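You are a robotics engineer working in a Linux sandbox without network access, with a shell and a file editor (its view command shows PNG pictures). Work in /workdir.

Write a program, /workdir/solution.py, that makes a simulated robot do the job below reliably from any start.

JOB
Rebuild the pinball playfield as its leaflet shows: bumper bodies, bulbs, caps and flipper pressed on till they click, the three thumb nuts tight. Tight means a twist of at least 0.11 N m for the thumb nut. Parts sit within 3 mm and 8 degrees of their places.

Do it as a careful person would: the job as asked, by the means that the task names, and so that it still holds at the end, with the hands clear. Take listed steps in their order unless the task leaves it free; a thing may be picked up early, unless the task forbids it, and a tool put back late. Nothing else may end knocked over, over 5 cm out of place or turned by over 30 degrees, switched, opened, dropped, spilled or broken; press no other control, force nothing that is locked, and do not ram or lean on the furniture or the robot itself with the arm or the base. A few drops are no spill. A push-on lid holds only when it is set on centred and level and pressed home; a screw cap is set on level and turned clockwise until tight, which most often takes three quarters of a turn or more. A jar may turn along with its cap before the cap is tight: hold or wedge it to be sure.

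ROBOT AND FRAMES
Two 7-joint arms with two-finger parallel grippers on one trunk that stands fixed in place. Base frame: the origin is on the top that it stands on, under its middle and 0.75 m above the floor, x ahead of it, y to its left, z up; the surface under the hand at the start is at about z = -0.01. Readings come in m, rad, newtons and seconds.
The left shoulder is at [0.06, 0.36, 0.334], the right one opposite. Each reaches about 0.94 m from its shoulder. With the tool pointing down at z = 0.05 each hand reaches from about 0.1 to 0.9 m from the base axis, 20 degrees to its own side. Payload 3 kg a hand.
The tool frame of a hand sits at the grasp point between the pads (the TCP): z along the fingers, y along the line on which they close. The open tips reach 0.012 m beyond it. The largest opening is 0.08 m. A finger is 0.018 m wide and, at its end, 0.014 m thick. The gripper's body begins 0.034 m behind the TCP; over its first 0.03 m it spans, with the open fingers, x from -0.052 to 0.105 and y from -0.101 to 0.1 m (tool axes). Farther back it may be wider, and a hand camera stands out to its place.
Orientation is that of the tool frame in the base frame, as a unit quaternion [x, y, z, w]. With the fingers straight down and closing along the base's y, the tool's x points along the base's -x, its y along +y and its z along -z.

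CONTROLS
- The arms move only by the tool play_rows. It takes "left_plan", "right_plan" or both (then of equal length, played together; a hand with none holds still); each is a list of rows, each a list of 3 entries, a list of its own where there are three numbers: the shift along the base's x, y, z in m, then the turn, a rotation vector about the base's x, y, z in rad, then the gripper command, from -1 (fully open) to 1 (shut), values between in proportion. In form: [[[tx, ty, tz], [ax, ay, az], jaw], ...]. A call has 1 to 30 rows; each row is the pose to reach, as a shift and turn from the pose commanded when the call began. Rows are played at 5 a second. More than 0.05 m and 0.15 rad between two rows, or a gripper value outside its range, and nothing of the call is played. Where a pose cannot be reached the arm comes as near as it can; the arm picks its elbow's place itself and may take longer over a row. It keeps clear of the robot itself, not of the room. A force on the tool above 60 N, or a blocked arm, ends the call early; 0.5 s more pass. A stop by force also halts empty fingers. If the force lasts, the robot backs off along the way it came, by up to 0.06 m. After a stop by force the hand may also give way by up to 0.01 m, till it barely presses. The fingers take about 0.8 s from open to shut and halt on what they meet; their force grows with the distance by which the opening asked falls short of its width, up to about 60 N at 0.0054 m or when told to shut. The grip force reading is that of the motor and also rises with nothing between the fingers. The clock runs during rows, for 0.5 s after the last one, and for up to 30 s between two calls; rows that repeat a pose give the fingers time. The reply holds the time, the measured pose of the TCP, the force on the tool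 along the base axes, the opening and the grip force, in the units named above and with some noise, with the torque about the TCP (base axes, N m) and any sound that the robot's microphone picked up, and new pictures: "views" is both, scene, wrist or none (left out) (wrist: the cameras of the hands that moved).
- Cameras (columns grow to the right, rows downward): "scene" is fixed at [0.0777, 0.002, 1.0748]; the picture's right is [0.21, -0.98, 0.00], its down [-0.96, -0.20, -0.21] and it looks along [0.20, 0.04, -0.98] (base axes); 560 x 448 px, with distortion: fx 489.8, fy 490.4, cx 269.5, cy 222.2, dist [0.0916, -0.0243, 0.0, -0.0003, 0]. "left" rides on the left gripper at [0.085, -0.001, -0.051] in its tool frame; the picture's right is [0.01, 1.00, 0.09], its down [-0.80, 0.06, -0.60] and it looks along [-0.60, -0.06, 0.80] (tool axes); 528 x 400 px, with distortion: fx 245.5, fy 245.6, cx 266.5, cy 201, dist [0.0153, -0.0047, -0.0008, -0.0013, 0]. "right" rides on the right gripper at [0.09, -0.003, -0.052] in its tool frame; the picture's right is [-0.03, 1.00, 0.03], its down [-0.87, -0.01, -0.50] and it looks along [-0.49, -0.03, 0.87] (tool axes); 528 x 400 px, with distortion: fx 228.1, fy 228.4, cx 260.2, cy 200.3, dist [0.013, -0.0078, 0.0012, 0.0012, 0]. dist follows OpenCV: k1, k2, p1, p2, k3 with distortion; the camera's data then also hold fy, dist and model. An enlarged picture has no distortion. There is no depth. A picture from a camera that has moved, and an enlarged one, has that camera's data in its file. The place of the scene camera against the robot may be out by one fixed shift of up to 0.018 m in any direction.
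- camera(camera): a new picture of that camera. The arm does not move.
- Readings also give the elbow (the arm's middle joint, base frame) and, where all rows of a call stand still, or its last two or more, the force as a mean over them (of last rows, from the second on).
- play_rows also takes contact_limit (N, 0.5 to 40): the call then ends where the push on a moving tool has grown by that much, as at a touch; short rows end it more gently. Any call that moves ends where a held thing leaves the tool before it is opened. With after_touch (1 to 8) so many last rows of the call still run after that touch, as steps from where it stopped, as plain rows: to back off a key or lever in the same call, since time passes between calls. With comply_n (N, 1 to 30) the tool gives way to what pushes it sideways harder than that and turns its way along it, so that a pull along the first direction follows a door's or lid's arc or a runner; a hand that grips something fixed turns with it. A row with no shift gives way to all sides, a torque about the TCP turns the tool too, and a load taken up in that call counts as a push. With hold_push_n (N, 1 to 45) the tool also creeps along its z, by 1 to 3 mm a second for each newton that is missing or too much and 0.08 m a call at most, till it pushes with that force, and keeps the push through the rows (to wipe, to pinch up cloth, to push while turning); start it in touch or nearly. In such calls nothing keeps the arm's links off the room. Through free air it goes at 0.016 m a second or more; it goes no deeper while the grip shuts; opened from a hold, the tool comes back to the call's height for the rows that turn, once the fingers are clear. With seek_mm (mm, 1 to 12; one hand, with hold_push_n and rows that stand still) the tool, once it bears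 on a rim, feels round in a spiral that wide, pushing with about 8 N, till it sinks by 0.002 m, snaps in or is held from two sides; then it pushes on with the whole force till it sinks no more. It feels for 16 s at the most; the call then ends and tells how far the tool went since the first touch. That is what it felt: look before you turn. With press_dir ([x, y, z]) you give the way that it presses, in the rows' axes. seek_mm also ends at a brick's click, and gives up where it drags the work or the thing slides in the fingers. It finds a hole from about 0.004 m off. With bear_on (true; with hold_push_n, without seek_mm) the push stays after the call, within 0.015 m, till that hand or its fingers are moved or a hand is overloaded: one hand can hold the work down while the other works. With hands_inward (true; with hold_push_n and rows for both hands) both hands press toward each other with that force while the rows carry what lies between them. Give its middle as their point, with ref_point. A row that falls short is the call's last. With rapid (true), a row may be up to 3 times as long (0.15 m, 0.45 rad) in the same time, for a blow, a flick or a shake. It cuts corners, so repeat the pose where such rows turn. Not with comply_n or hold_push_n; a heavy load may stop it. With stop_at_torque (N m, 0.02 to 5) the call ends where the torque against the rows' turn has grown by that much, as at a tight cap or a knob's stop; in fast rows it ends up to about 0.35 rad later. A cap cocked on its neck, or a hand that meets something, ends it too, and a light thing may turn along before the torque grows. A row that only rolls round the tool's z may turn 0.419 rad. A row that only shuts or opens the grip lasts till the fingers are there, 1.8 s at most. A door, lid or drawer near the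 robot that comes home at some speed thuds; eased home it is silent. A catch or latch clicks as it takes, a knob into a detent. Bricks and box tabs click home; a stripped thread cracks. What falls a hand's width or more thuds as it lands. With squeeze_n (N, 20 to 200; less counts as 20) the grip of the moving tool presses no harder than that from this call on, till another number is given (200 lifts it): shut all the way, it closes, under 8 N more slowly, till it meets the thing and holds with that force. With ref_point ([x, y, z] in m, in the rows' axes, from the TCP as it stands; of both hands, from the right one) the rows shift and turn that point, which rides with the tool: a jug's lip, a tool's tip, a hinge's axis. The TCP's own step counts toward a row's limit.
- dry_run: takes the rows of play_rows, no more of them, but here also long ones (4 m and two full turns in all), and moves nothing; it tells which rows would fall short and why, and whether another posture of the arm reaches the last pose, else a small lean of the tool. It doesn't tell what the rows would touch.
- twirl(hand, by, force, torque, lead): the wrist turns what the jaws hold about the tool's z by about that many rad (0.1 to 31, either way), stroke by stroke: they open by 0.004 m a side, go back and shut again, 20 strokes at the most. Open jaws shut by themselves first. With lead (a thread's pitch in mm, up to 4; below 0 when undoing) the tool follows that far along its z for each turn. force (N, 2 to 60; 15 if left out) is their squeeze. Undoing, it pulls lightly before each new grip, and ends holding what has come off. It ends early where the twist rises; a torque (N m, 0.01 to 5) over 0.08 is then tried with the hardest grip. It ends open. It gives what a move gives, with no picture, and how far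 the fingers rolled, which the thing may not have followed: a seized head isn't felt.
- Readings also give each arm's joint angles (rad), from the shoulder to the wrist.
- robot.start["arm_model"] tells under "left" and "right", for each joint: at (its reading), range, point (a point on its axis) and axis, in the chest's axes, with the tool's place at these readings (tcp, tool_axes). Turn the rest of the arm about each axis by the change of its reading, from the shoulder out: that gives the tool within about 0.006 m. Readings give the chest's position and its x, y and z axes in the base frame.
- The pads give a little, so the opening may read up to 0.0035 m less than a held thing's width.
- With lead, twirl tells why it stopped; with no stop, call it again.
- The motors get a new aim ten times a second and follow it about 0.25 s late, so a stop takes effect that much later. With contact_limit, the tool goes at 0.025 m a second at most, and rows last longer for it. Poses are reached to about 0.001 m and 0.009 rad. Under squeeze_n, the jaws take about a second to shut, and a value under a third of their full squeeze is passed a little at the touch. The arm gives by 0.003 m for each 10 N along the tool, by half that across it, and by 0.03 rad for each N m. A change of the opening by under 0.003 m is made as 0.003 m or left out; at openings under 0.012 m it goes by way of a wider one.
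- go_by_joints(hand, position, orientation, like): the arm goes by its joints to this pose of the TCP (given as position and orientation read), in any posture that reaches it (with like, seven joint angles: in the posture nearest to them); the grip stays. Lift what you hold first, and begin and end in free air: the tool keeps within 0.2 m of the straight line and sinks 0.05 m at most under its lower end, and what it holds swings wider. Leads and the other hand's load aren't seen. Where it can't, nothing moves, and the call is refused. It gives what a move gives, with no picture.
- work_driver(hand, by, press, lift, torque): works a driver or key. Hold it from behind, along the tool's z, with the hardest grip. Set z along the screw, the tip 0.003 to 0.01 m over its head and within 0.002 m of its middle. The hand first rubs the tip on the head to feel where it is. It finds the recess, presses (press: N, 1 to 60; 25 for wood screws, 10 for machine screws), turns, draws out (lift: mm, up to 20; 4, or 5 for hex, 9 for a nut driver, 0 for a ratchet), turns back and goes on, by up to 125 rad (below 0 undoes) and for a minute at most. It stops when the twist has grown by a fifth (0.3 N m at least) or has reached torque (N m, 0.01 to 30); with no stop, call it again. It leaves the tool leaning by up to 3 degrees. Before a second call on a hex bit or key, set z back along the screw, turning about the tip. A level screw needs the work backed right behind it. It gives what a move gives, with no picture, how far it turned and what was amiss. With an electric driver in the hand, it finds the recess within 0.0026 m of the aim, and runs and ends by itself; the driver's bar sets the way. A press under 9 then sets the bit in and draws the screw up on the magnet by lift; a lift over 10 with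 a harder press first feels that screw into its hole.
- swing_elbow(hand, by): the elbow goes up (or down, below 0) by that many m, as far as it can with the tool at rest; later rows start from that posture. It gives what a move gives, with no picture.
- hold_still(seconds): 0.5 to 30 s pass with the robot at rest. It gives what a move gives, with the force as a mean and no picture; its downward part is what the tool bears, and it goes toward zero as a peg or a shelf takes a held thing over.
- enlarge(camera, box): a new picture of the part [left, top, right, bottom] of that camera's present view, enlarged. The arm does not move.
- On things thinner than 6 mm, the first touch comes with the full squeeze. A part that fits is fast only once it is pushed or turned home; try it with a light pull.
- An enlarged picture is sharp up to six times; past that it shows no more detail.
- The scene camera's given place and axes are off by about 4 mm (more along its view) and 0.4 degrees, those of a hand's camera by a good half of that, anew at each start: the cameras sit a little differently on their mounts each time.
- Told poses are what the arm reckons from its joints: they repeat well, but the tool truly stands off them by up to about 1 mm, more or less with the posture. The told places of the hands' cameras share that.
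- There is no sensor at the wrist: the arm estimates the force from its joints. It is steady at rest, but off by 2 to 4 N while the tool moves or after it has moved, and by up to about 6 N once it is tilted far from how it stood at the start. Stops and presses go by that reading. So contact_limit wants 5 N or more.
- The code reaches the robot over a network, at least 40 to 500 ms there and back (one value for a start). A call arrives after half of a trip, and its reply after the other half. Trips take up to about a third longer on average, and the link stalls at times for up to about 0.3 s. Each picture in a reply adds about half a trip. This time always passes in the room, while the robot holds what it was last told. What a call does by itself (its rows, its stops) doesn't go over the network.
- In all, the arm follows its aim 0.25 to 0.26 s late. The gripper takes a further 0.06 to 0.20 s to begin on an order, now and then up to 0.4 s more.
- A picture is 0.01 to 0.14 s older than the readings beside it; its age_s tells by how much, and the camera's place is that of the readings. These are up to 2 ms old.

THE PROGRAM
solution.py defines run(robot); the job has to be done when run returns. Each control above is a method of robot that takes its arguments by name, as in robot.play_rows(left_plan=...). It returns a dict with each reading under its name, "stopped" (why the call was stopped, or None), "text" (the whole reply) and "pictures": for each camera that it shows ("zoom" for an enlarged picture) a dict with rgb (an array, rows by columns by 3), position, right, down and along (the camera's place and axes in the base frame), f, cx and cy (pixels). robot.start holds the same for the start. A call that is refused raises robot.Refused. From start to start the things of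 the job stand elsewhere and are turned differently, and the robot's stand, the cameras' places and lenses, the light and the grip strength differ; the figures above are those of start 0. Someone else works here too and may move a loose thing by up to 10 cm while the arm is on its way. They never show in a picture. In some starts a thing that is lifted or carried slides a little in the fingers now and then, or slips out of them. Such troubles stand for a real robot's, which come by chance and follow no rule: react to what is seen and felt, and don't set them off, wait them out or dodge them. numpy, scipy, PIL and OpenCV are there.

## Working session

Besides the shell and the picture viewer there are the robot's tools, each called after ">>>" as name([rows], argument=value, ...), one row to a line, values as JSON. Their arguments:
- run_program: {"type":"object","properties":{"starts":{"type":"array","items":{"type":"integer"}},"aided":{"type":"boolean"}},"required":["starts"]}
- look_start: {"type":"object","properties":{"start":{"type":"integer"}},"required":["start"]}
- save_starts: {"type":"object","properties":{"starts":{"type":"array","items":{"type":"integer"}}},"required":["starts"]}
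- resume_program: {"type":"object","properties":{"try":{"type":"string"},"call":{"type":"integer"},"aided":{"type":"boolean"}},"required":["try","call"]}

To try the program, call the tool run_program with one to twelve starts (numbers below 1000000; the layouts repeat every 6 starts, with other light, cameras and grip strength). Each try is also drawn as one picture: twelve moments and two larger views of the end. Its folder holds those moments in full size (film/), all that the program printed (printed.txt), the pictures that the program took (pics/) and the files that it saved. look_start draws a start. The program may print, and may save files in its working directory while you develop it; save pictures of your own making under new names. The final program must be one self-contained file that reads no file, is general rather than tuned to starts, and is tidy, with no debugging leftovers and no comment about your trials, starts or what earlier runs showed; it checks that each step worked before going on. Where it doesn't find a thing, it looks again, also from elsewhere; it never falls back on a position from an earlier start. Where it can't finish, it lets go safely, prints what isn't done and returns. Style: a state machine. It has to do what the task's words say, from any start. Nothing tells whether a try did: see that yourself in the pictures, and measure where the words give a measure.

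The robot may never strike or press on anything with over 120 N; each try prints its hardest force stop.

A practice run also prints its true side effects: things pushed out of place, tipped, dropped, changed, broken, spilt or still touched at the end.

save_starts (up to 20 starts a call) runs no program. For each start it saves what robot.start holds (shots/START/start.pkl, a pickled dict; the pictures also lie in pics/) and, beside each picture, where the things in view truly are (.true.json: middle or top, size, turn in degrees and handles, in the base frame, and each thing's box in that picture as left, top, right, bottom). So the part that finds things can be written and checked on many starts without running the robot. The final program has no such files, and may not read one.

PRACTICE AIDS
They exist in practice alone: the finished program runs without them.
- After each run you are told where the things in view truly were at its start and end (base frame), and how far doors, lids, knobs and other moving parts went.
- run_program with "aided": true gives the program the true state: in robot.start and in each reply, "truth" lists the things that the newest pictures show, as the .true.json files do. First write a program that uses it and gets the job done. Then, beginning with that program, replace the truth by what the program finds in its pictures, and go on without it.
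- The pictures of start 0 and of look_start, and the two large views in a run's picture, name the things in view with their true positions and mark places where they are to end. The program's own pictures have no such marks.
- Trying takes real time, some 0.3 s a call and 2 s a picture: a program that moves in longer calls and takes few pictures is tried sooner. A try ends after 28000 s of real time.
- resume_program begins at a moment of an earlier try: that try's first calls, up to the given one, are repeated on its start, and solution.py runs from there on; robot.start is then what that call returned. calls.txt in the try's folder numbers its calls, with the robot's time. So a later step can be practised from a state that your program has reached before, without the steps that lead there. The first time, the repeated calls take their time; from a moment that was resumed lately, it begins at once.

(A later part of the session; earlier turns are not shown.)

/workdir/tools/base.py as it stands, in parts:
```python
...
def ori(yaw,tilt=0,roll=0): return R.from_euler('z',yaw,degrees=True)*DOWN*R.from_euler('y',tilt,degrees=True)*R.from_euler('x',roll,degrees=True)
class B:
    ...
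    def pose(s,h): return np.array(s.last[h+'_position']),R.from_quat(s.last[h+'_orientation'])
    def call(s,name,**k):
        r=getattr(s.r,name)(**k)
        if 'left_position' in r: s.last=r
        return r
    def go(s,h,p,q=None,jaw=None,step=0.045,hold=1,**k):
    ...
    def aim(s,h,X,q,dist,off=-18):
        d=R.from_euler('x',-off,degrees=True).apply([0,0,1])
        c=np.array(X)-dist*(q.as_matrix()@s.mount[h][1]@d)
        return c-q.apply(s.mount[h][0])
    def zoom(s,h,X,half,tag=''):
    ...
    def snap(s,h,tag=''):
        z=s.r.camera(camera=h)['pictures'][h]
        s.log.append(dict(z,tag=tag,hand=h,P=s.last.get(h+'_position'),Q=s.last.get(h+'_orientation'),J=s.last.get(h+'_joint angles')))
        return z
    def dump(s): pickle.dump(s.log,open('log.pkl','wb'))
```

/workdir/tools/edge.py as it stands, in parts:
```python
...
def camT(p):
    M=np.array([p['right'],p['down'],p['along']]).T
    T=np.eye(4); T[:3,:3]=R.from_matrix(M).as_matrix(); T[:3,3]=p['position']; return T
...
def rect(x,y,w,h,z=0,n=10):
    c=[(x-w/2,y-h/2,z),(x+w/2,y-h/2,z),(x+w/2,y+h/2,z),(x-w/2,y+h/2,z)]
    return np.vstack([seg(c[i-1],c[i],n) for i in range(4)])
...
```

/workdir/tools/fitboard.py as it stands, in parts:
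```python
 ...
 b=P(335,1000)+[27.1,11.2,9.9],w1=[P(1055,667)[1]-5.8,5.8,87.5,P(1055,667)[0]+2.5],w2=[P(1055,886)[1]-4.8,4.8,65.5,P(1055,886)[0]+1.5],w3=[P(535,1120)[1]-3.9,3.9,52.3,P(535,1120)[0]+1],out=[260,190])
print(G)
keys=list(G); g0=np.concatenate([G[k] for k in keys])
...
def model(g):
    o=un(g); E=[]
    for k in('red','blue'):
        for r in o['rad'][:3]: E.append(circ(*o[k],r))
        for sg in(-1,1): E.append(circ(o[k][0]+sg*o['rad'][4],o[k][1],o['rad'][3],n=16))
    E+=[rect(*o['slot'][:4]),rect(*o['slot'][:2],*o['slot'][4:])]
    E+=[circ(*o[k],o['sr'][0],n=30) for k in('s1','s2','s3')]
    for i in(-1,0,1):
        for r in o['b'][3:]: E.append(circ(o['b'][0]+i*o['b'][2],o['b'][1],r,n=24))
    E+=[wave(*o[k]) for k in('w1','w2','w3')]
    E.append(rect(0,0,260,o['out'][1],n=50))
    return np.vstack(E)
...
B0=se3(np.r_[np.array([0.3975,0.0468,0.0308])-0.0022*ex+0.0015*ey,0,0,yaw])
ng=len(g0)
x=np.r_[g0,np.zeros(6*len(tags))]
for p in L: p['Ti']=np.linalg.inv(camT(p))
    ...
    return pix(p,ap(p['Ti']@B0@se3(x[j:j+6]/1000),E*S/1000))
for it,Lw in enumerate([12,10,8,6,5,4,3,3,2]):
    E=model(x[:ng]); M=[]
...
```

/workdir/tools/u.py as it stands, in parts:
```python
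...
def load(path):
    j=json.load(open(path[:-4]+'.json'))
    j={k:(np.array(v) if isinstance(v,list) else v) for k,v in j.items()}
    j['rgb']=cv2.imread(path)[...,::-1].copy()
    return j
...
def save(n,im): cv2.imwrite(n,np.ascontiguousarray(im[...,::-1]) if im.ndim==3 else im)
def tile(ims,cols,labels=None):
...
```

```bash
cd /workdir && python3 - <<'EOF'
import re
s=open('tools/fitboard.py').read()
s=s.replace("S=0.975","S=0.95")
s=s.replace("print(G)","G=dict(red=[-73,42],blue=[19,52],rad=[41.3,38,26.2,3,21.5],slot=[97,70,36.4,18.4,17,6.7],s1=[72,-72],s2=[109,-52],s3=[109,12],sr=[9.15],b=[-82,-52,28,11.5,10.2],w1=[0,6,90,24.45],w2=[-32,5,67.5,25.5],w3=[-72,4,54,-49.4],out=[270,200])")
s=s.replace("rect(0,0,260","rect(0,0,270")
s=s.replace("x=np.r_[g0,np.zeros(6*len(tags))]","x=np.r_[g0,3.35,-.8,-1.5,4,-2,-3, 1.1,-1.8,.2,3.5,-1,-2.6, 1.1,-.8,-1.4,4,1.4,-3, 3.5,-6,-1.5,0,0,-3, .5,-4.7,-.2,1.5,1.8,-2.5, -.4,-4.8,-1.7,-1.5,1.8,-3]").replace("[12,10,8,6,5,4,3,3,2]","[6,4,3,3,2,2]")
s+='''
Bs=[B0@se3(x[ng+6*i:ng+6*i+6]/1000) for i in range(len(tags))]
Cs=[camT([p for p in L if p['tag']==t][0]) for t in tags]
pts=np.array([[-.1,-.08,0],[.1,-.08,0],[.1,.08,0],[-.1,.08,0]])
def rr(y):
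    B=B0@se3(np.r_[y[:3],0,0,y[3]]/1000); D=se3(y[4:10]/1000); k=1+y[10]/1000
    return np.concatenate([(ap(C@D,ap(np.linalg.inv(C)@b,pts)*k)-ap(B,pts*k)).ravel()*1000 for C,b in zip(Cs,Bs)])
r=least_squares(rr,np.zeros(11)); print(r.x); print(r.fun.reshape(-1,4,3).mean(1))
B=B0@se3(np.r_[r.x[:3],0,0,r.x[3]]/1000); print(B[:3,3]*1000,np.degrees(np.arctan2(B[1,0],B[0,0])))
'''
open('tools/fitboard.py','w').write(s)
EOF
python3 tools/fitboard.py
```

```text
6 11892 0.18259236390132483
4 11731 0.16968700929194774
3 11798 0.1614882081853804
3 11808 0.16030644108688058
2 11735 0.15787546141126071
2 11736 0.15812937966078655
red [-74.84  41.85]
blue [17.06 51.83]
rad [41.19 37.91 26.14  2.96 21.44]
slot [95.01 69.86 36.4  18.48 16.78  6.55]
s1 [ 70.01 -71.86]
s2 [107.01 -51.97]
s3 [107.    11.86]
sr [9.14]
b [-83.86 -52.04  27.94  11.48  10.16]
w1 [ 0.05  5.95 89.92 22.51]
w2 [-31.93   4.98  67.46  23.62]
w3 [-71.79   3.97  53.98 -51.24]
out [270.   200.12]
board_-50_0 [ 5.04 -0.93 -0.87  4.03 -1.65 -2.84]
board_0_-35 [ 2.95 -2.29  0.63  3.5  -0.97 -2.52]
board_0_0 [ 2.92 -0.92 -0.81  3.64  1.35 -3.23]
board_170_0 [ 4.84 -5.98 -1.27 -2.66 -2.21 -2.97]
board_90_-35 [ 2.71 -4.68  0.21  1.47  1.72 -2.46]
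board_90_0 [ 1.53 -4.87 -1.1  -1.51  1.88 -3.3 ]
[  4.06  -2.89  -2.4   -7.52  -0.41   7.4  -29.95   2.85  -3.87   2.95 117.05]
[[ 0.06  0.08  0.07]
 [-0.13 -0.05  0.29]
 [ 0.04 -0.07  0.14]
 [ 0.06  0.   -0.25]
 [ 0.11  0.06 -0.08]
 [-0.14 -0.03 -0.16]]
[396.02  45.01  28.4 ] -93.18060088674547
```

```bash
cd /workdir && cat > tools/mech.py <<'EOF'
S=0.95; ZT=-0.0098; BC=np.array([0.3960,0.0450,0.030]); BY=-93.18
def bp(u,v,w=0): return BC+R.from_euler('z',BY,degrees=True).apply(np.array([u,v,w])*S/1000)
def extra(r,h):
    o='left' if h=='right' else 'right'
    return ' | '.join(l for l in r['text'].split('\n') if not l.startswith((o,'chest',h+'_joint',h+'_elbow',h+' joints',h+'_orient')))
def fine(b,h,p,q,n=2):
    for i in range(n):
        b.go(h,p,q,hold=1)
        P,Q=b.pose(h)
        if np.linalg.norm(P-p)<0.00025 and (Q*q.inv()).magnitude()<0.004: break
def jawfor(w): return 1-2*w/0.08
def grip(b,h,j,**k):
    b.jaw[h]=j
    r=b.call('play_rows',**{h+'_plan':[[[0,0,0],[0,0,0],j]]*3},**k); print('  grip',extra(r,h)); return r
PARK={'left':[0.38,0.3,0.2],'right':[0.38,-0.25,0.2]}
def pick(b,h,x,y,tip,yaw,w,sq=200):
    q=ori(yaw)
    b.go(h,[x,y,0.17],q,jaw=jawfor(min(0.08,w+0.014)))
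    fine(b,h,np.array([x,y,tip+0.035]),q); fine(b,h,np.array([x,y,tip+0.012]),q)
    b.zoom(h,[x,y,tip],max(w*.7,0.02),'pre')
    grip(b,h,1,squeeze_n=sq)
    b.go(h,[x,y,tip+0.07],q,step=0.012,hold=0)
    r=b.go(h,[x,y,0.17],q); print('  lifted',extra(r,h))
def show(b,h,name,dz):
    o='left' if h=='right' else 'right'; sg=1 if o=='left' else -1
    P,Q=b.pose(h); b.zoom(h,P-[0,0,0.012+dz],0.04,name+'_inhand')
    X=np.array([0.42,-0.03*sg,0.25]); 
    b.go(h,X,ori(0)); q=ori(-90*sg,-50)
    b.go(o,b.aim(o,X-[0,0,0.012+dz],q,0.27,off=0),q)
    b.zoom(o,X-[0,0,0.012+dz],0.04,name+'_side')
    b.zoom(o,X+[0,0,0.03],0.11,name+'_hand')
    b.go(h,X,ori(0,0,45*sg*-1)); P,Q=b.pose(h)
    b.zoom(o,P+Q.apply([0,0,0.012+dz]),0.04,name+'_under')
    b.zoom(o,P+Q.apply([0,0,-0.03]),0.11,name+'_hand2')
    b.go(o,PARK[o],ori(0))
def put(b,h,X,z0,z1,yaw,w,name,press=0):
    q=ori(yaw)
    b.go(h,[X[0],X[1],0.17],q)
    fine(b,h,np.array([X[0],X[1],z0]),q,4)
    b.snap(h,name+'_hover')
    r=b.go(h,[X[0],X[1],z1-0.004],q,step=0.004,hold=0,contact_limit=7); print('  down',name,'goal',round(z1,4),extra(r,h))
    if press or r[h+'_position'][2]>z1+0.004:
        r=b.call('play_rows',**{h+'_plan':[[[0,0,0],[0,0,0],1]]*10},hold_push_n=press or 10); print('  push',extra(r,h))
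    b.snap(h,name+'_down')
    P,Q=b.pose(h)
    grip(b,h,jawfor(min(0.08,w+0.008)))
    b.go(h,P+[0,0,0.06],q); b.zoom(h,[X[0],X[1],z1-0.02],0.045,name+'_after')
    r=b.go(h,[X[0],X[1],0.17],q,views='wrist')
    for t in r.get('truth',[]):
        if np.hypot(*(np.array(t['centre'])-X)[:2])<0.02: print('   TRUE',{k:v for k,v in t.items() if k!='box'})
EOF
cat tools/base.py tools/mech.py > solution.py; cat >> solution.py <<'EOF'
def run(robot):
    b=B(robot); Y=BY+90; zb=BC[2]
    try:
        for h in PARK: b.go(h,PARK[h],ori(0))
        red=bp(-75,42)
        pick(b,'left',0.358,0.244,ZT+0.006,10,0.03); show(b,'left','skirt',0)
        put(b,'left',red,zb+0.018+0.05,zb+0.018,Y,0.028,'skirt'); b.go('left',PARK['left'],ori(0))
        pick(b,'right',0.52,-0.174,0.0445,Y,0.053); show(b,'right','ring',0.02)
        put(b,'right',red,zb+0.0625+0.01,zb+0.0625-0.035,Y,0.053,'ring'); b.go('right',PARK['right'],ori(0))
        pick(b,'left',0.451,0.198,0.017,-90,0.045); show(b,'left','body',0.01)
        put(b,'left',red,zb+0.039+0.05,zb+0.039+0.013,Y,0.045,'body',35); b.go('left',PARK['left'],ori(0))
        pick(b,'right',0.45,-0.146,0.015,Y,0.011); show(b,'right','bulb',0.0)
        put(b,'right',red,zb+0.027+0.05,zb+0.027+0.036,Y,0.011,'bulb',20); b.go('right',PARK['right'],ori(0))
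        pick(b,'left',0.5395,0.195,-0.002,0,0.053); show(b,'left','cap',0.0)
        put(b,'left',red,zb+0.02+0.065,zb+0.02+0.042,Y,0.053,'cap',35); b.go('left',PARK['left'],ori(0))
    finally:
        b.dump()
EOF
```

```text
(no output)
```

>>> run_program(starts=[0], aided=true)

```text
start 0: the program ran to its end; ended at 247 s after 160 calls; force stops 0; side effects: none; picture: runs/005_start0/film.png
truly, at the start (base frame, m): bumper skirt middle [0.358, 0.244, -0.003], turned -80.0 degrees; bumper ring middle [0.52, -0.174, 0.023], turned -93.0 degrees; bumper skirt middle [0.3, 0.359, -0.003], turned -139.0 degrees; bumper ring middle [0.515, -0.26, 0.023], turned -93.0 degrees; green post middle [0.169, 0.181, 0.003], turned 95.0 degrees; green post middle [0.249, 0.134, 0.003], turned 88.0 degrees; green post middle [0.207, 0.061, 0.003], turned 57.0 degrees; slingshot shield middle [0.365, -0.18, 0.002], turned -93.0 degrees; purple target middle [0.444, -0.256, 0.017], turned -93.0 degrees; red bumper body middle [0.451, 0.198, 0.009], turned 68.0 degrees; white bulb middle [0.45, -0.146, 0.012], turned 87.0 degrees; red bumper cap middle [0.539, 0.195, 0.001], turned 77.0 degrees; blue bumper body middle [0.442, 0.298, 0.009], turned 66.0 degrees; white bulb middle [0.447, -0.189, 0.012], turned 87.0 degrees; blue bumper cap middle [0.632, 0.329, 0.001], turned 63.0 degrees; thumb nut middle [0.17, -0.008, -0.003], turned 115.0 degrees
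truly, at the end (base frame, m): bumper skirt middle [0.439, 0.114, 0.035], turned -93.0 degrees; bumper ring middle [0.439, 0.115, 0.032], turned -93.0 degrees; bumper skirt middle [0.3, 0.359, -0.003], turned -139.0 degrees; bumper ring middle [0.515, -0.26, 0.023], turned -93.0 degrees; green post middle [0.169, 0.181, 0.003], turned 95.0 degrees; green post middle [0.249, 0.134, 0.003], turned 88.0 degrees; green post middle [0.207, 0.061, 0.003], turned 57.0 degrees; slingshot shield middle [0.365, -0.18, 0.002], turned -93.0 degrees; purple target middle [0.444, -0.256, 0.017], turned -93.0 degrees; red bumper cap middle [0.44, 0.114, 0.086], turned 73.0 degrees; blue bumper body middle [0.442, 0.298, 0.009], turned 66.0 degrees; white bulb middle [0.447, -0.189, 0.012], turned 87.0 degrees; blue bumper cap middle [0.632, 0.329, 0.001], turned 63.0 degrees; thumb nut middle [0.17, -0.008, -0.003], turned 115.0 degrees; thumb nut middle [0.244, -0.072, -0.003], turned 121.0 degrees; thumb nut middle [0.299, -0.238, -0.003], turned 112.0 degrees
02] None [0.0, 0.2, 1.7]
go left [0.4398 0.1139 0.115 ] err [-0.7 -0.5  0.3] [-0.    -0.002  0.002] None [1.1, 0.1, 0.9]
go left [0.4398 0.1139 0.115 ] err [0.6 0.6 0. ] [-0.004  0.004 -0.004] None [1.1, -0.2, 1.0]
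go left [0.4398 0.1139 0.115 ] err [-0.2  0.2 -0.2] [-0.    -0.006 -0.004] None [1.2, 0.2, 1.6]
go left [0.4398 0.1139 0.115 ] err [ 0.   0.1 -0.2] [-0.004  0.004  0.006] None [0.8, 0.0, 1.4]
go left [0.4398 0.1139 0.088 ] err [ 0.1 -0.3  6.4] [0.004 0.006 0.002] stopped in row 7 (left hand): the force on the tool changed by as much as was asked; the commanded pose now lies on the row's line, as far along as the tool got [-3.3, 2.3, 2.8]
  down cap goal 0.092 t: 235.6 | left_position: [0.4399, 0.1136, 0.0944] | left_force: [-3.3, 2.3, 2.8] | left_moment: [0.22, -0.07, 0.09] | left_grip_width: 0.0511 | left_grasp_force: 59.3 | stopped in row 7 (left hand): the force on the tool changed by as much as was asked; the commanded pose now lies on the row's line, as far along as the tool got
  push t: 238.4 | left_position: [0.4393, 0.1141, 0.093] | left_force: [-12.4, 9.9, 34.8] | left_mean force: [-12.9, 9.07, 31.85] | left_moment: [0.18, 0.01, 0.17] | left_grip_width: 0.0511 | left_grasp_force: 59.8 | heard: snap
  grip t: 241.5 | left_position: [0.4393, 0.114, 0.094] | left_force: [-0.4, -0.4, 0.3] | left_mean force: [-0.53, -0.39, 0.57] | left_moment: [0.23, -0.27, 0.16] | left_grip_width: 0.0608 | left_grasp_force: 0.1
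go left [0.4393 0.1141 0.153 ] err [  0.1  -0.9 -12.7] [ 0.002 -0.002 -0.   ] None [0.4, 0.2, 0.5]
go left [0.4398 0.1139 0.17  ] err [ 0.3  0.6 -0.1] [ 0.002 -0.002  0.002] None [-0.2, -0.7, 1.0]
   TRUE {'name': 'bumper skirt', 'centre': [0.439, 0.114, 0.035], 'size': [0.055, 0.055, 0.013], 'yaw': -93.0, 'tilt': 0, 'foot_top_z': [0.029, 0.042]}
   TRUE {'name': 'bumper ring', 'centre': [0.439, 0.115, 0.032], 'size': [0.053, 0.053, 0.057], 'yaw': -93.0, 'tilt': 0, 'foot_top_z': [0.004, 0.061]}
   TRUE {'name': 'red bumper body', 'centre': [0.439, 0.115, 0.061], 'size': [0.045, 0.045, 0.037], 'yaw': 157.0, 'tilt': 0, 'foot_top_z': [0.042, 0.079]}
   TRUE {'name': 'white bulb', 'centre': [0.439, 0.115, 0.079], 'size': [0.011, 0.011, 0.024], 'yaw': 84.0, 'tilt': 0, 'foot_top_z': [0.067, 0.091]}
   TRUE {'name': 'red bumper cap', 'centre': [0.44, 0.114, 0.086], 'size': [0.053, 0.053, 0.022], 'yaw': 73.0, 'tilt': 0, 'foot_top_z': [0.075, 0.096]}
go left [0.38 0.3  0.2 ] err [-0.1 -0.4 -0.4] [ 0.     0.002 -0.006] None [-0.4, -1.6, 1.1]
```

```bash
cd /workdir && cat $(ls -d runs/*/ | tail -1)printed.txt
```

```text
go left [0.38 0.3  0.2 ] err [-0.4 -0.1 -0.2] [0. 0. 0.] None [1.8, -0.2, 1.6]
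go right [ 0.38 -0.25  0.2 ] err [ 0.1 -0.2  0. ] [0. 0. 0.] None [1.6, 0.3, -1.4]
go left [0.358 0.244 0.17 ] err [ 0.2 -0.4 -0.2] [ 0.    -0.002 -0.   ] None [0.6, 1.1, 1.1]
go left [0.358  0.244  0.0312] err [0.1 0.2 0.1] [ 0.     0.    -0.002] None [0.5, -0.2, 2.8]
go left [0.358  0.244  0.0082] err [-0.1  0.  -0.1] [ 0.     0.    -0.002] None [0.7, 0.2, 1.9]
  grip t: 10.6 | left_position: [0.3579, 0.244, 0.0082] | left_force: [0.6, 0.2, 2.1] | left_mean force: [0.62, 0.16, 2.01] | left_moment: [0.17, 0.04, 0.18] | left_grip_width: 0.027 | left_grasp_force: 60.3
go left [0.358  0.244  0.0662] err [-0.3  0.6 -0.2] [-0.004 -0.     0.008] None [1.0, 0.1, 0.1]
go left [0.358 0.244 0.17 ] err [-0.4 -1.   0.3] [ 0.006 -0.001 -0.002] None [-0.1, 1.1, 0.6]
  lifted t: 14.1 | left_position: [0.3576, 0.243, 0.1703] | left_force: [-0.1, 1.1, 0.6] | left_moment: [-0.07, 0.07, 0.0] | left_grip_width: 0.027 | left_grasp_force: 59.8
go left [0.42 0.03 0.25] err [0.4 0.2 0.4] [-0.006  0.002 -0.002] None [0.5, 0.9, 0.8]
go right [ 0.4084 -0.1378  0.3217] err [ 0.3 -0.5 -0.1] [ 0.002 -0.001  0.004] None [1.2, 0.7, -2.3]
go left [0.42 0.03 0.25] err [ 0.3 -0.2  0.2] [ 0.008  0.002 -0.001] None [1.7, 0.0, -0.1]
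go right [ 0.38 -0.25  0.2 ] err [-0.1  0.1  0.7] [-0.004  0.     0.   ] None [2.5, 1.1, -1.0]
go left [0.4398 0.1139 0.17  ] err [ 0.1  0.4 -0.8] [-0.004  0.    -0.002] None [0.6, -0.7, 3.2]
go left [0.4398 0.1139 0.098 ] err [-0.6 -0.3 -0.2] [-0.004  0.    -0.002] None [0.9, 0.1, 1.9]
go left [0.4398 0.1139 0.098 ] err [ 0.2 -0.1  0.8] [0.004 0.002 0.006] None [0.9, -0.4, 0.4]
go left [0.4398 0.1139 0.098 ] err [ 0.3 -0.2 -0.2] [ 0.004  0.002 -0.002] None [1.2, -0.4, 0.6]
go left [0.4398 0.1139 0.098 ] err [ 0.3 -0.  -0.1] [-0.004  0.    -0.002] None [1.1, -0.4, 0.4]
go left [0.4398 0.1139 0.044 ] err [-0.4  0.4 12.4] [-0.004  0.    -0.004] stopped in row 13 (left hand): the force on the tool changed by as much as was asked; the commanded pose now lies on the row's line, as far along as the tool got [0.0, -0.5, 1.5]
  down skirt goal 0.048 t: 39.4 | left_position: [0.4394, 0.1143, 0.0564] | left_force: [0.0, -0.5, 1.5] | left_moment: [0.21, -0.08, 0.04] | left_grip_width: 0.027 | left_grasp_force: 59.7 | stopped in row 13 (left hand): the force on the tool changed by as much as was asked; the commanded pose now lies on the row's line, as far along as the tool got
  push t: 42.3 | left_position: [0.4388, 0.1139, 0.0461] | left_force: [-4.9, 3.1, 10.7] | left_mean force: [-1.64, 1.03, 5.06] | left_moment: [-0.08, 0.19, 0.04] | left_grip_width: 0.027 | left_grasp_force: 60.1
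  grip t: 44.8 | left_position: [0.4388, 0.114, 0.046] | left_force: [0.6, 0.8, 1.0] | left_mean force: [0.46, 0.83, 1.17] | left_moment: [0.1, 0.0, 0.04] | left_grip_width: 0.036 | left_grasp_force: 0.1
go left [0.4388 0.1139 0.1061] err [ 0.2  0.3 -3.4] [ 0.004  0.002 -0.   ] None [0.9, -0.5, 0.4]
go left [0.4398 0.1139 0.17  ] err [-0.1 -0.4 -0.1] [ 0.004  0.002 -0.   ] None [0.9, 0.8, 1.3]
   TRUE {'name': 'bumper skirt', 'centre': [0.439, 0.114, 0.035], 'size': [0.055, 0.055, 0.013], 'yaw': -93.0, 'tilt': 0, 'foot_top_z': [0.029, 0.042]}
go left [0.38 0.3  0.2 ] err [0.1 0.3 0.7] [-0.006 -0.002  0.002] None [1.2, -1.1, 2.7]
go right [ 0.52  -0.174  0.17 ] err [-0.5 -0.2 -0.4] [-0.002  0.    -0.   ] None [0.3, 0.3, -2.3]
go right [ 0.52   -0.174   0.0795] err [ 0.4 -0.2  1. ] [-0.002  0.    -0.   ] None [2.2, -0.9, -2.3]
go right [ 0.52   -0.174   0.0795] err [0.2 0.1 0. ] [-0.002  0.    -0.   ] None [1.9, 0.1, -2.0]
go right [ 0.52   -0.174   0.0565] err [-0.4 -0.3 -0.1] [ 0.006  0.002 -0.   ] None [1.8, -0.2, -1.3]
go right [ 0.52   -0.174   0.0565] err [ 0.5  0.2 -0.4] [-0.002  0.    -0.   ] None [1.3, -0.1, -1.8]
  grip t: 59.6 | right_position: [0.5206, -0.1738, 0.0562] | right_force: [1.2, -0.1, -1.8] | right_mean force: [1.29, -0.18, -1.69] | right_moment: [-0.08, 0.12, -0.07] | right_grip_width: 0.0526 | right_grasp_force: 59.3
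go right [ 0.52   -0.174   0.1145] err [-0.8 -0.2  0.2] [-0.002 -0.002 -0.   ] None [2.5, -0.4, -2.0]
go right [ 0.52  -0.174  0.17 ] err [-0.1  0.5  0.3] [ 0.006  0.006 -0.   ] None [1.3, 0.1, -2.4]
  lifted t: 62.8 | right_position: [0.5199, -0.1735, 0.1703] | right_force: [1.3, 0.1, -2.4] | right_moment: [0.01, 0.22, -0.16] | right_grip_width: 0.0526 | right_grasp_force: 59.7
go right [ 0.42 -0.03  0.25] err [ 0.1 -0.2 -0.7] [-0.004 -0.002  0.002] None [1.3, 0.7, -3.1]
go left [0.4383 0.1444 0.2629] err [ 0.3  0.4 -0.6] [-0.001  0.003  0.   ] None [2.5, 0.7, 0.9]
go right [ 0.42 -0.03  0.25] err [-0.2  0.2  0. ] [-0.001  0.004 -0.   ] None [2.3, 2.1, -3.2]
go left [0.38 0.3  0.2 ] err [-0.2 -0.3  0.7] [ 0.002  0.002 -0.004] None [1.3, -0.6, 2.1]
go right [0.4398 0.1139 0.17  ] err [-0.4  0.1  0.1] [ 0.002 -0.002 -0.004] None [2.4, 0.1, -1.7]
go right [0.4398 0.1139 0.1025] err [0.6 0.1 0.1] [0.    0.006 0.006] None [2.1, 1.1, -1.8]
go right [0.4398 0.1139 0.1025] err [-0.4 -0.  -0.3] [ 0.004 -0.002 -0.004] None [2.7, 1.0, -2.3]
go right [0.4398 0.1139 0.1025] err [-0.1 -0.1 -0.2] [-0.006  0.004  0.004] None [2.7, 0.7, -2.5]
go right [0.4398 0.1139 0.1025] err [ 0.6 -0.1  0.3] [-0.002 -0.006 -0.009] None [2.6, 1.2, -2.6]
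go right [0.4398 0.1139 0.0535] err [ 0.8  0.8 12.3] [0.004 0.006 0.002] stopped in row 12 (right hand): the force on the tool changed by as much as was asked; the commanded pose now lies on the row's line, as far along as the tool got [1.1, 0.4, -1.0]
  down ring goal 0.0575 t: 88.4 | right_position: [0.4406, 0.1147, 0.0658] | right_force: [1.1, 0.4, -1.0] | right_moment: [-0.18, 0.19, 0.01] | right_grip_width: 0.0526 | right_grasp_force: 60.1 | stopped in row 12 (right hand): the force on the tool changed by as much as was asked; the commanded pose now lies on the row's line, as far along as the tool got
  push t: 91.2 | right_position: [0.4406, 0.1149, 0.0658] | right_force: [-1.4, -4.8, 10.6] | right_mean force: [0.09, -1.49, 9.01] | right_moment: [0.07, 0.08, -0.1] | right_grip_width: 0.0526 | right_grasp_force: 59.9
  grip t: 94.5 | right_position: [0.4406, 0.1149, 0.0657] | right_force: [0.6, 0.0, -2.5] | right_mean force: [0.56, 0.01, -2.51] | right_moment: [-0.07, 0.09, -0.02] | right_grip_width: 0.0616 | right_grasp_force: 0.0
go right [0.4406 0.1149 0.1258] err [-0.2 -0.8 -6.3] [-0.002 -0.006  0.002] None [0.4, 0.3, -1.4]
go right [0.4398 0.1139 0.17  ] err [-0.9  0.1 -0.2] [-0.002  0.002  0.002] None [0.8, 1.0, -0.8]
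   TRUE {'name': 'bumper skirt', 'centre': [0.44, 0.114, 0.035], 'size': [0.055, 0.055, 0.013], 'yaw': -93.0, 'tilt': 0, 'foot_top_z': [0.029, 0.042]}
   TRUE {'name': 'bumper ring', 'centre': [0.44, 0.115, 0.032], 'size': [0.053, 0.053, 0.057], 'yaw': -93.0, 'tilt': 2, 'foot_top_z': [0.003, 0.062]}
go right [ 0.38 -0.25  0.2 ] err [0.1 0.2 0.5] [ 0.002  0.    -0.004] None [2.2, 0.5, -1.4]
go left [0.451 0.198 0.17 ] err [-0.2 -0.2  0.4] [ 0.003  0.003 -0.001] None [0.4, 1.3, 1.7]
go left [0.451 0.198 0.052] err [ 0.4  0.2 -0.8] [-0.001 -0.004 -0.   ] None [0.1, 0.0, 1.4]
go left [0.451 0.198 0.052] err [-0.3 -0.1  0.5] [-0.004  0.004 -0.   ] None [0.7, 0.3, 0.6]
go left [0.451 0.198 0.029] err [ 0.1  0.5 -0.2] [ 0.007 -0.004 -0.003] None [-1.0, -0.3, 2.2]
go left [0.451 0.198 0.029] err [ 0.5 -0.3 -0.1] [-0.003  0.003 -0.   ] None [-1.2, 0.0, 2.1]
  grip t: 111.6 | left_position: [0.4515, 0.1977, 0.0288] | left_force: [-0.9, -0.5, 2.3] | left_mean force: [-0.96, -0.52, 2.25] | left_moment: [0.21, -0.21, 0.02] | left_grip_width: 0.0436 | left_grasp_force: 60.1
go left [0.451 0.198 0.087] err [-0.4  0.   0.1] [-0.004  0.001 -0.003] None [1.7, -0.2, -0.5]
go left [0.451 0.198 0.17 ] err [-0.3 -0.2  0.6] [ 0.004  0.001 -0.003] None [2.2, -0.4, 1.4]
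  lifted t: 114.8 | left_position: [0.4507, 0.1978, 0.1706] | left_force: [2.2, -0.4, 1.4] | left_moment: [0.19, -0.02, 0.11] | left_grip_width: 0.0436 | left_grasp_force: 59.9
go left [0.42 0.03 0.25] err [-0.1  0.  -0.7] [0.    0.    0.002] None [1.3, 0.9, 1.2]
go right [ 0.4084 -0.1378  0.3117] err [ 0.3 -0.3 -0.5] [ 0.002 -0.004  0.006] None [1.8, 2.2, -3.7]
go left [0.42 0.03 0.25] err [ 0.4 -0.3  0.2] [0.008 0.004 0.   ] None [2.6, 0.5, -0.8]
go right [ 0.38 -0.25  0.2 ] err [0.2 0.1 0.5] [ 0.006  0.002 -0.004] None [2.1, 1.1, -1.2]
go left [0.4398 0.1139 0.17  ] err [ 0.   0.5 -0.1] [-0.008  0.002 -0.   ] None [0.3, -1.6, 2.3]
go left [0.4398 0.1139 0.119 ] err [-0.5  0.1 -0.6] [ 0.004 -0.006 -0.002] None [0.8, 0.1, 2.2]
go left [0.4398 0.1139 0.119 ] err [-0.2 -1.   1. ] [ 0.002  0.004 -0.002] None [1.4, 0.1, 2.2]
go left [0.4398 0.1139 0.119 ] err [ 0.5  0.6 -0.6] [-0.006  0.002  0.008] None [2.0, -0.5, 1.6]
go left [0.4398 0.1139 0.119 ] err [-0.6  0.3  0.4] [ 0.004 -0.006 -0.002] None [2.0, -0.2, 0.8]
go left [0.4398 0.1139 0.078 ] err [-0.3  0.3 34.2] [ 0.004 -0.004 -0.002] stopped in row 4 (left hand): the force on the tool changed by as much as was asked; the commanded pose now lies on the row's line, as far along as the tool got [1.4, -0.8, 1.4]
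  down body goal 0.082 t: 139.4 | left_position: [0.4395, 0.1142, 0.1122] | left_force: [1.4, -0.8, 1.4] | left_moment: [0.26, 0.08, -0.07] | left_grip_width: 0.0436 | left_grasp_force: 60.0 | stopped in row 4 (left hand): the force on the tool changed by as much as was asked; the commanded pose now lies on the row's line, as far along as the tool got
  push t: 142.3 | left_position: [0.4395, 0.1141, 0.0801] | left_force: [-8.6, 6.5, 34.6] | left_mean force: [-3.68, 2.74, 17.54] | left_moment: [0.3, 0.22, 0.01] | left_grip_width: 0.0432 | left_grasp_force: 58.9 | heard: snap
  grip t: 145.4 | left_position: [0.4395, 0.114, 0.08] | left_force: [2.3, -0.6, 3.1] | left_mean force: [2.3, -0.58, 3.1] | left_moment: [0.22, 0.34, 0.25] | left_grip_width: 0.0533 | left_grasp_force: 0.0
go left [0.4395 0.1141 0.1401] err [  0.3  -0.2 -11. ] [0.002 0.01  0.006] None [-0.7, 1.2, 1.0]
go left [0.4398 0.1139 0.17  ] err [-0.2 -0.   0.4] [ 0.002 -0.    -0.004] None [-0.1, -0.1, 1.0]
   TRUE {'name': 'bumper skirt', 'centre': [0.439, 0.114, 0.035], 'size': [0.055, 0.055, 0.013], 'yaw': -93.0, 'tilt': 0, 'foot_top_z': [0.029, 0.042]}
   TRUE {'name': 'bumper ring', 'centre': [0.439, 0.115, 0.032], 'size': [0.053, 0.053, 0.057], 'yaw': -93.0, 'tilt': 0, 'foot_top_z': [0.004, 0.061]}
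   TRUE {'name': 'red bumper body', 'centre': [0.439, 0.115, 0.061], 'size': [0.045, 0.045, 0.037], 'yaw': 157.0, 'tilt': 0, 'foot_top_z': [0.042, 0.079]}
go left [0.38 0.3  0.2 ] err [ 0.4 -0.2 -1. ] [-0.002  0.004  0.   ] None [0.2, -0.5, 1.3]
go right [ 0.45  -0.146  0.17 ] err [-0.2  0.2  0.2] [-0.002 -0.002  0.004] None [1.9, 0.1, -0.8]
go right [ 0.45  -0.146  0.05 ] err [-0.6 -0.1 -0.7] [-0.002  0.002 -0.006] None [1.9, -0.3, -1.3]
go right [ 0.45  -0.146  0.05 ] err [0.6 0.  0.6] [-0.002  0.002  0.004] None [1.0, -0.7, -1.6]
go right [ 0.45  -0.146  0.027] err [-0.2 -0.1 -0.1] [ 0.01  -0.004  0.004] None [2.2, 0.2, -2.6]
go right [ 0.45  -0.146  0.027] err [ 0.8  0.  -0.1] [-0.006 -0.002 -0.004] None [1.8, 0.4, -2.2]
  grip t: 160.0 | right_position: [0.4508, -0.146, 0.027] | right_force: [1.8, 0.5, -2.2] | right_mean force: [1.76, 0.46, -2.13] | right_moment: [-0.09, 0.16, 0.01] | right_grip_width: 0.009 | right_grasp_force: 60.3
go right [ 0.45  -0.146  0.085] err [-0.6 -0.4 -0.2] [ 0.     0.006 -0.004] None [1.7, 0.5, -1.9]
go right [ 0.45  -0.146  0.17 ] err [ 0.2 -0.1  0.5] [ 0.004 -0.002  0.006] None [1.2, -0.6, -1.3]
  lifted t: 163.2 | right_position: [0.4502, -0.1461, 0.1705] | right_force: [1.2, -0.6, -1.3] | right_moment: [0.1, 0.14, -0.09] | right_grip_width: 0.009 | right_grasp_force: 60.0
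go right [ 0.42 -0.03  0.25] err [-0.5  0.6 -0.3] [-0.006  0.     0.   ] None [2.0, -0.2, -1.6]
go left [0.4383 0.1444 0.2829] err [0.3 0.1 0.7] [-0.004 -0.001  0.004] None [2.2, 0.7, 0.2]
go right [ 0.42 -0.03  0.25] err [-0.2  0.1  0.1] [-0.003  0.001 -0.002] None [2.2, 2.2, -3.5]
go left [0.38 0.3  0.2 ] err [ 0.1 -0.3 -0.1] [-0.002 -0.006 -0.004] None [2.0, -0.1, 2.2]
go right [0.4398 0.1139 0.17  ] err [ 0.4 -0.6 -0.4] [ 0.008 -0.     0.002] None [3.4, -1.4, -3.1]
go right [0.4398 0.1139 0.107 ] err [0.2 0.7 0.5] [-0.004 -0.002  0.002] None [2.3, 1.2, -0.9]
go right [0.4398 0.1139 0.107 ] err [ 0.   0.5 -0.3] [-0.004 -0.002  0.002] None [2.5, 1.3, -0.6]
go right [0.4398 0.1139 0.107 ] err [-0.3 -0.4  0.6] [0.004 0.002 0.002] None [2.8, 0.9, -1.9]
go right [0.4398 0.1139 0.107 ] err [ 0.  -0.1 -0.4] [0.004 0.002 0.002] None [2.1, 1.0, -1.7]
go right [0.4398 0.1139 0.089 ] err [0.5 0.4 5.1] [-0.006  0.    -0.006] stopped in row 5 (right hand): the force on the tool changed by as much as was asked; the commanded pose now lies on the row's line, as far along as the tool got [2.7, 0.7, -2.1]
  down bulb goal 0.093 t: 186.7 | right_position: [0.4403, 0.1143, 0.0941] | right_force: [2.7, 0.7, -2.1] | right_moment: [0.05, 0.29, -0.1] | right_grip_width: 0.0097 | right_grasp_force: 59.4 | heard: snap | stopped in row 5 (right hand): the force on the tool changed by as much as was asked; the commanded pose now lies on the row's line, as far along as the tool got
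  push t: 189.6 | right_position: [0.4404, 0.1145, 0.094] | right_force: [-4.3, -6.2, 21.4] | right_mean force: [-3.39, -4.71, 18.41] | right_moment: [-0.13, 0.51, -0.04] | right_grip_width: 0.009 | right_grasp_force: 60.4
  grip t: 192.1 | right_position: [0.4404, 0.1143, 0.0939] | right_force: [2.3, 0.2, -0.1] | right_mean force: [2.28, 0.22, -0.15] | right_moment: [0.05, 0.3, -0.03] | right_grip_width: 0.0194 | right_grasp_force: 0.1
go right [0.4404 0.1145 0.154 ] err [ -0.4  -0.8 -10. ] [ 0.004  0.002 -0.   ] None [0.6, 0.4, -1.5]
go right [0.4398 0.1139 0.17  ] err [-0.1  0.5  0.7] [-0.004 -0.002  0.002] None [2.7, -0.4, -1.7]
   TRUE {'name': 'bumper skirt', 'centre': [0.439, 0.114, 0.035], 'size': [0.055, 0.055, 0.013], 'yaw': -93.0, 'tilt': 0, 'foot_top_z': [0.029, 0.042]}
   TRUE {'name': 'bumper ring', 'centre': [0.439, 0.115, 0.032], 'size': [0.053, 0.053, 0.057], 'yaw': -93.0, 'tilt': 0, 'foot_top_z': [0.004, 0.061]}
   TRUE {'name': 'red bumper body', 'centre': [0.439, 0.115, 0.061], 'size': [0.045, 0.045, 0.037], 'yaw': 157.0, 'tilt': 0, 'foot_top_z': [0.042, 0.079]}
   TRUE {'name': 'white bulb', 'centre': [0.439, 0.115, 0.079], 'size': [0.011, 0.011, 0.024], 'yaw': 84.0, 'tilt': 0, 'foot_top_z': [0.067, 0.091]}
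go right [ 0.38 -0.25  0.2 ] err [-0.6  0.1 -0.7] [ 0.004 -0.004  0.006] None [1.8, -0.5, -1.5]
go left [0.5395 0.195  0.17  ] err [-0.8  0.1 -0.3] [ 0.    -0.002 -0.004] None [-0.2, 0.3, 3.0]
go left [0.5395 0.195  0.033 ] err [ 0.3  0.  -0.3] [0.002 0.002 0.   ] None [1.2, 0.5, 1.6]
go left [0.5395 0.195  0.033 ] err [0.3 0.1 0. ] [0.002 0.    0.   ] None [1.2, 0.6, 1.6]
go left [0.5395 0.195  0.01  ] err [ 0.1 -0.4  0.5] [0.002 0.002 0.   ] None [0.4, 0.1, 1.7]
go left [0.5395 0.195  0.01  ] err [-0.5  0.6  0.3] [-0.006 -0.002  0.006] None [0.9, 0.3, 1.5]
  grip t: 208.1 | left_position: [0.539, 0.1956, 0.0103] | left_force: [0.9, 0.3, 1.6] | left_mean force: [0.87, 0.27, 1.57] | left_moment: [-0.02, -0.06, -0.07] | left_grip_width: 0.0511 | left_grasp_force: 60.1
go left [0.5395 0.195  0.068 ] err [ 0.5  0.  -0.4] [ 0.004 -0.002 -0.004] None [0.6, 0.3, 1.7]
go left [0.5395 0.195  0.17  ] err [-0.4 -0.6  0.1] [0.    0.002 0.002] None [0.8, 0.6, 2.3]
  lifted t: 211.6 | left_position: [0.5391, 0.1944, 0.1701] | left_force: [0.8, 0.6, 2.3] | left_moment: [0.02, -0.02, 0.11] | left_grip_width: 0.0511 | left_grasp_force: 60.1
go left [0.42 0.03 0.25] err [-0.1  0.  -0.2] [-0.006 -0.002  0.004] None [1.3, 0.3, 1.3]
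go right [ 0.4084 -0.1378  0.3217] err [ 0.1  0.2 -0.1] [-0.004  0.003 -0.003] None [1.6, 1.4, -4.4]
go left [0.42 0.03 0.25] err [ 0.3 -0.2 -0.8] [ 0.001  0.001 -0.003] None [1.0, 0.2, 0.5]
go right [ 0.38 -0.25  0.2 ] err [ 0.7 -0.6  0. ] [-0.006  0.     0.   ] None [0.9, 0.7, -1.2]
go left [0.4398 0.1139 0.17  ] err [-0.1 -0.1  0.3] [-0.    -0.002  0.002] None [0.0, 0.2, 1.7]
go left [0.4398 0.1139 0.115 ] err [-0.7 -0.5  0.3] [-0.    -0.002  0.002] None [1.1, 0.1, 0.9]
go left [0.4398 0.1139 0.115 ] err [0.6 0.6 0. ] [-0.004  0.004 -0.004] None [1.1, -0.2, 1.0]
go left [0.4398 0.1139 0.115 ] err [-0.2  0.2 -0.2] [-0.    -0.006 -0.004] None [1.2, 0.2, 1.6]
go left [0.4398 0.1139 0.115 ] err [ 0.   0.1 -0.2] [-0.004  0.004  0.006] None [0.8, 0.0, 1.4]
go left [0.4398 0.1139 0.088 ] err [ 0.1 -0.3  6.4] [0.004 0.006 0.002] stopped in row 7 (left hand): the force on the tool changed by as much as was asked; the commanded pose now lies on the row's line, as far along as the tool got [-3.3, 2.3, 2.8]
  down cap goal 0.092 t: 235.6 | left_position: [0.4399, 0.1136, 0.0944] | left_force: [-3.3, 2.3, 2.8] | left_moment: [0.22, -0.07, 0.09] | left_grip_width: 0.0511 | left_grasp_force: 59.3 | stopped in row 7 (left hand): the force on the tool changed by as much as was asked; the commanded pose now lies on the row's line, as far along as the tool got
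  push t: 238.4 | left_position: [0.4393, 0.1141, 0.093] | left_force: [-12.4, 9.9, 34.8] | left_mean force: [-12.9, 9.07, 31.85] | left_moment: [0.18, 0.01, 0.17] | left_grip_width: 0.0511 | left_grasp_force: 59.8 | heard: snap
  grip t: 241.5 | left_position: [0.4393, 0.114, 0.094] | left_force: [-0.4, -0.4, 0.3] | left_mean force: [-0.53, -0.39, 0.57] | left_moment: [0.23, -0.27, 0.16] | left_grip_width: 0.0608 | left_grasp_force: 0.1
go left [0.4393 0.1141 0.153 ] err [  0.1  -0.9 -12.7] [ 0.002 -0.002 -0.   ] None [0.4, 0.2, 0.5]
go left [0.4398 0.1139 0.17  ] err [ 0.3  0.6 -0.1] [ 0.002 -0.002  0.002] None [-0.2, -0.7, 1.0]
   TRUE {'name': 'bumper skirt', 'centre': [0.439, 0.114, 0.035], 'size': [0.055, 0.055, 0.013], 'yaw': -93.0, 'tilt': 0, 'foot_top_z': [0.029, 0.042]}
   TRUE {'name': 'bumper ring', 'centre': [0.439, 0.115, 0.032], 'size': [0.053, 0.053, 0.057], 'yaw': -93.0, 'tilt': 0, 'foot_top_z': [0.004, 0.061]}
   TRUE {'name': 'red bumper body', 'centre': [0.439, 0.115, 0.061], 'size': [0.045, 0.045, 0.037], 'yaw': 157.0, 'tilt': 0, 'foot_top_z': [0.042, 0.079]}
   TRUE {'name': 'white bulb', 'centre': [0.439, 0.115, 0.079], 'size': [0.011, 0.011, 0.024], 'yaw': 84.0, 'tilt': 0, 'foot_top_z': [0.067, 0.091]}
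   TRUE {'name': 'red bumper cap', 'centre': [0.44, 0.114, 0.086], 'size': [0.053, 0.053, 0.022], 'yaw': 73.0, 'tilt': 0, 'foot_top_z': [0.075, 0.096]}
go left [0.38 0.3  0.2 ] err [-0.1 -0.4 -0.4] [ 0.     0.002 -0.006] None [-0.4, -1.6, 1.1]
```

```bash
cd /workdir && python3 -c "
import sys,pickle; sys.path.insert(0,'tools')
from u import *
L=pickle.load(open('runs/005_start0/log.pkl','rb'))
D={p['tag']:p for p in L}
t=[n+'_'+k for n in ('skirt','ring','body','bulb','cap') for k in ('inhand','side','under','after')]
save('/tmp/a.png',cv2.resize(tile([D[k]['rgb'][::-1,::-1] for k in t],4,t),None,fx=.8,fy=.8,interpolation=cv2.INTER_AREA))
t=['ring_hand','ring_hand2','cap_hand','skirt_hover','ring_hover','bulb_hover']
save('/tmp/b.png',tile([D[k]['rgb'][::-1,::-1] for k in t],3,t))
"
```

```text
(no output)
```

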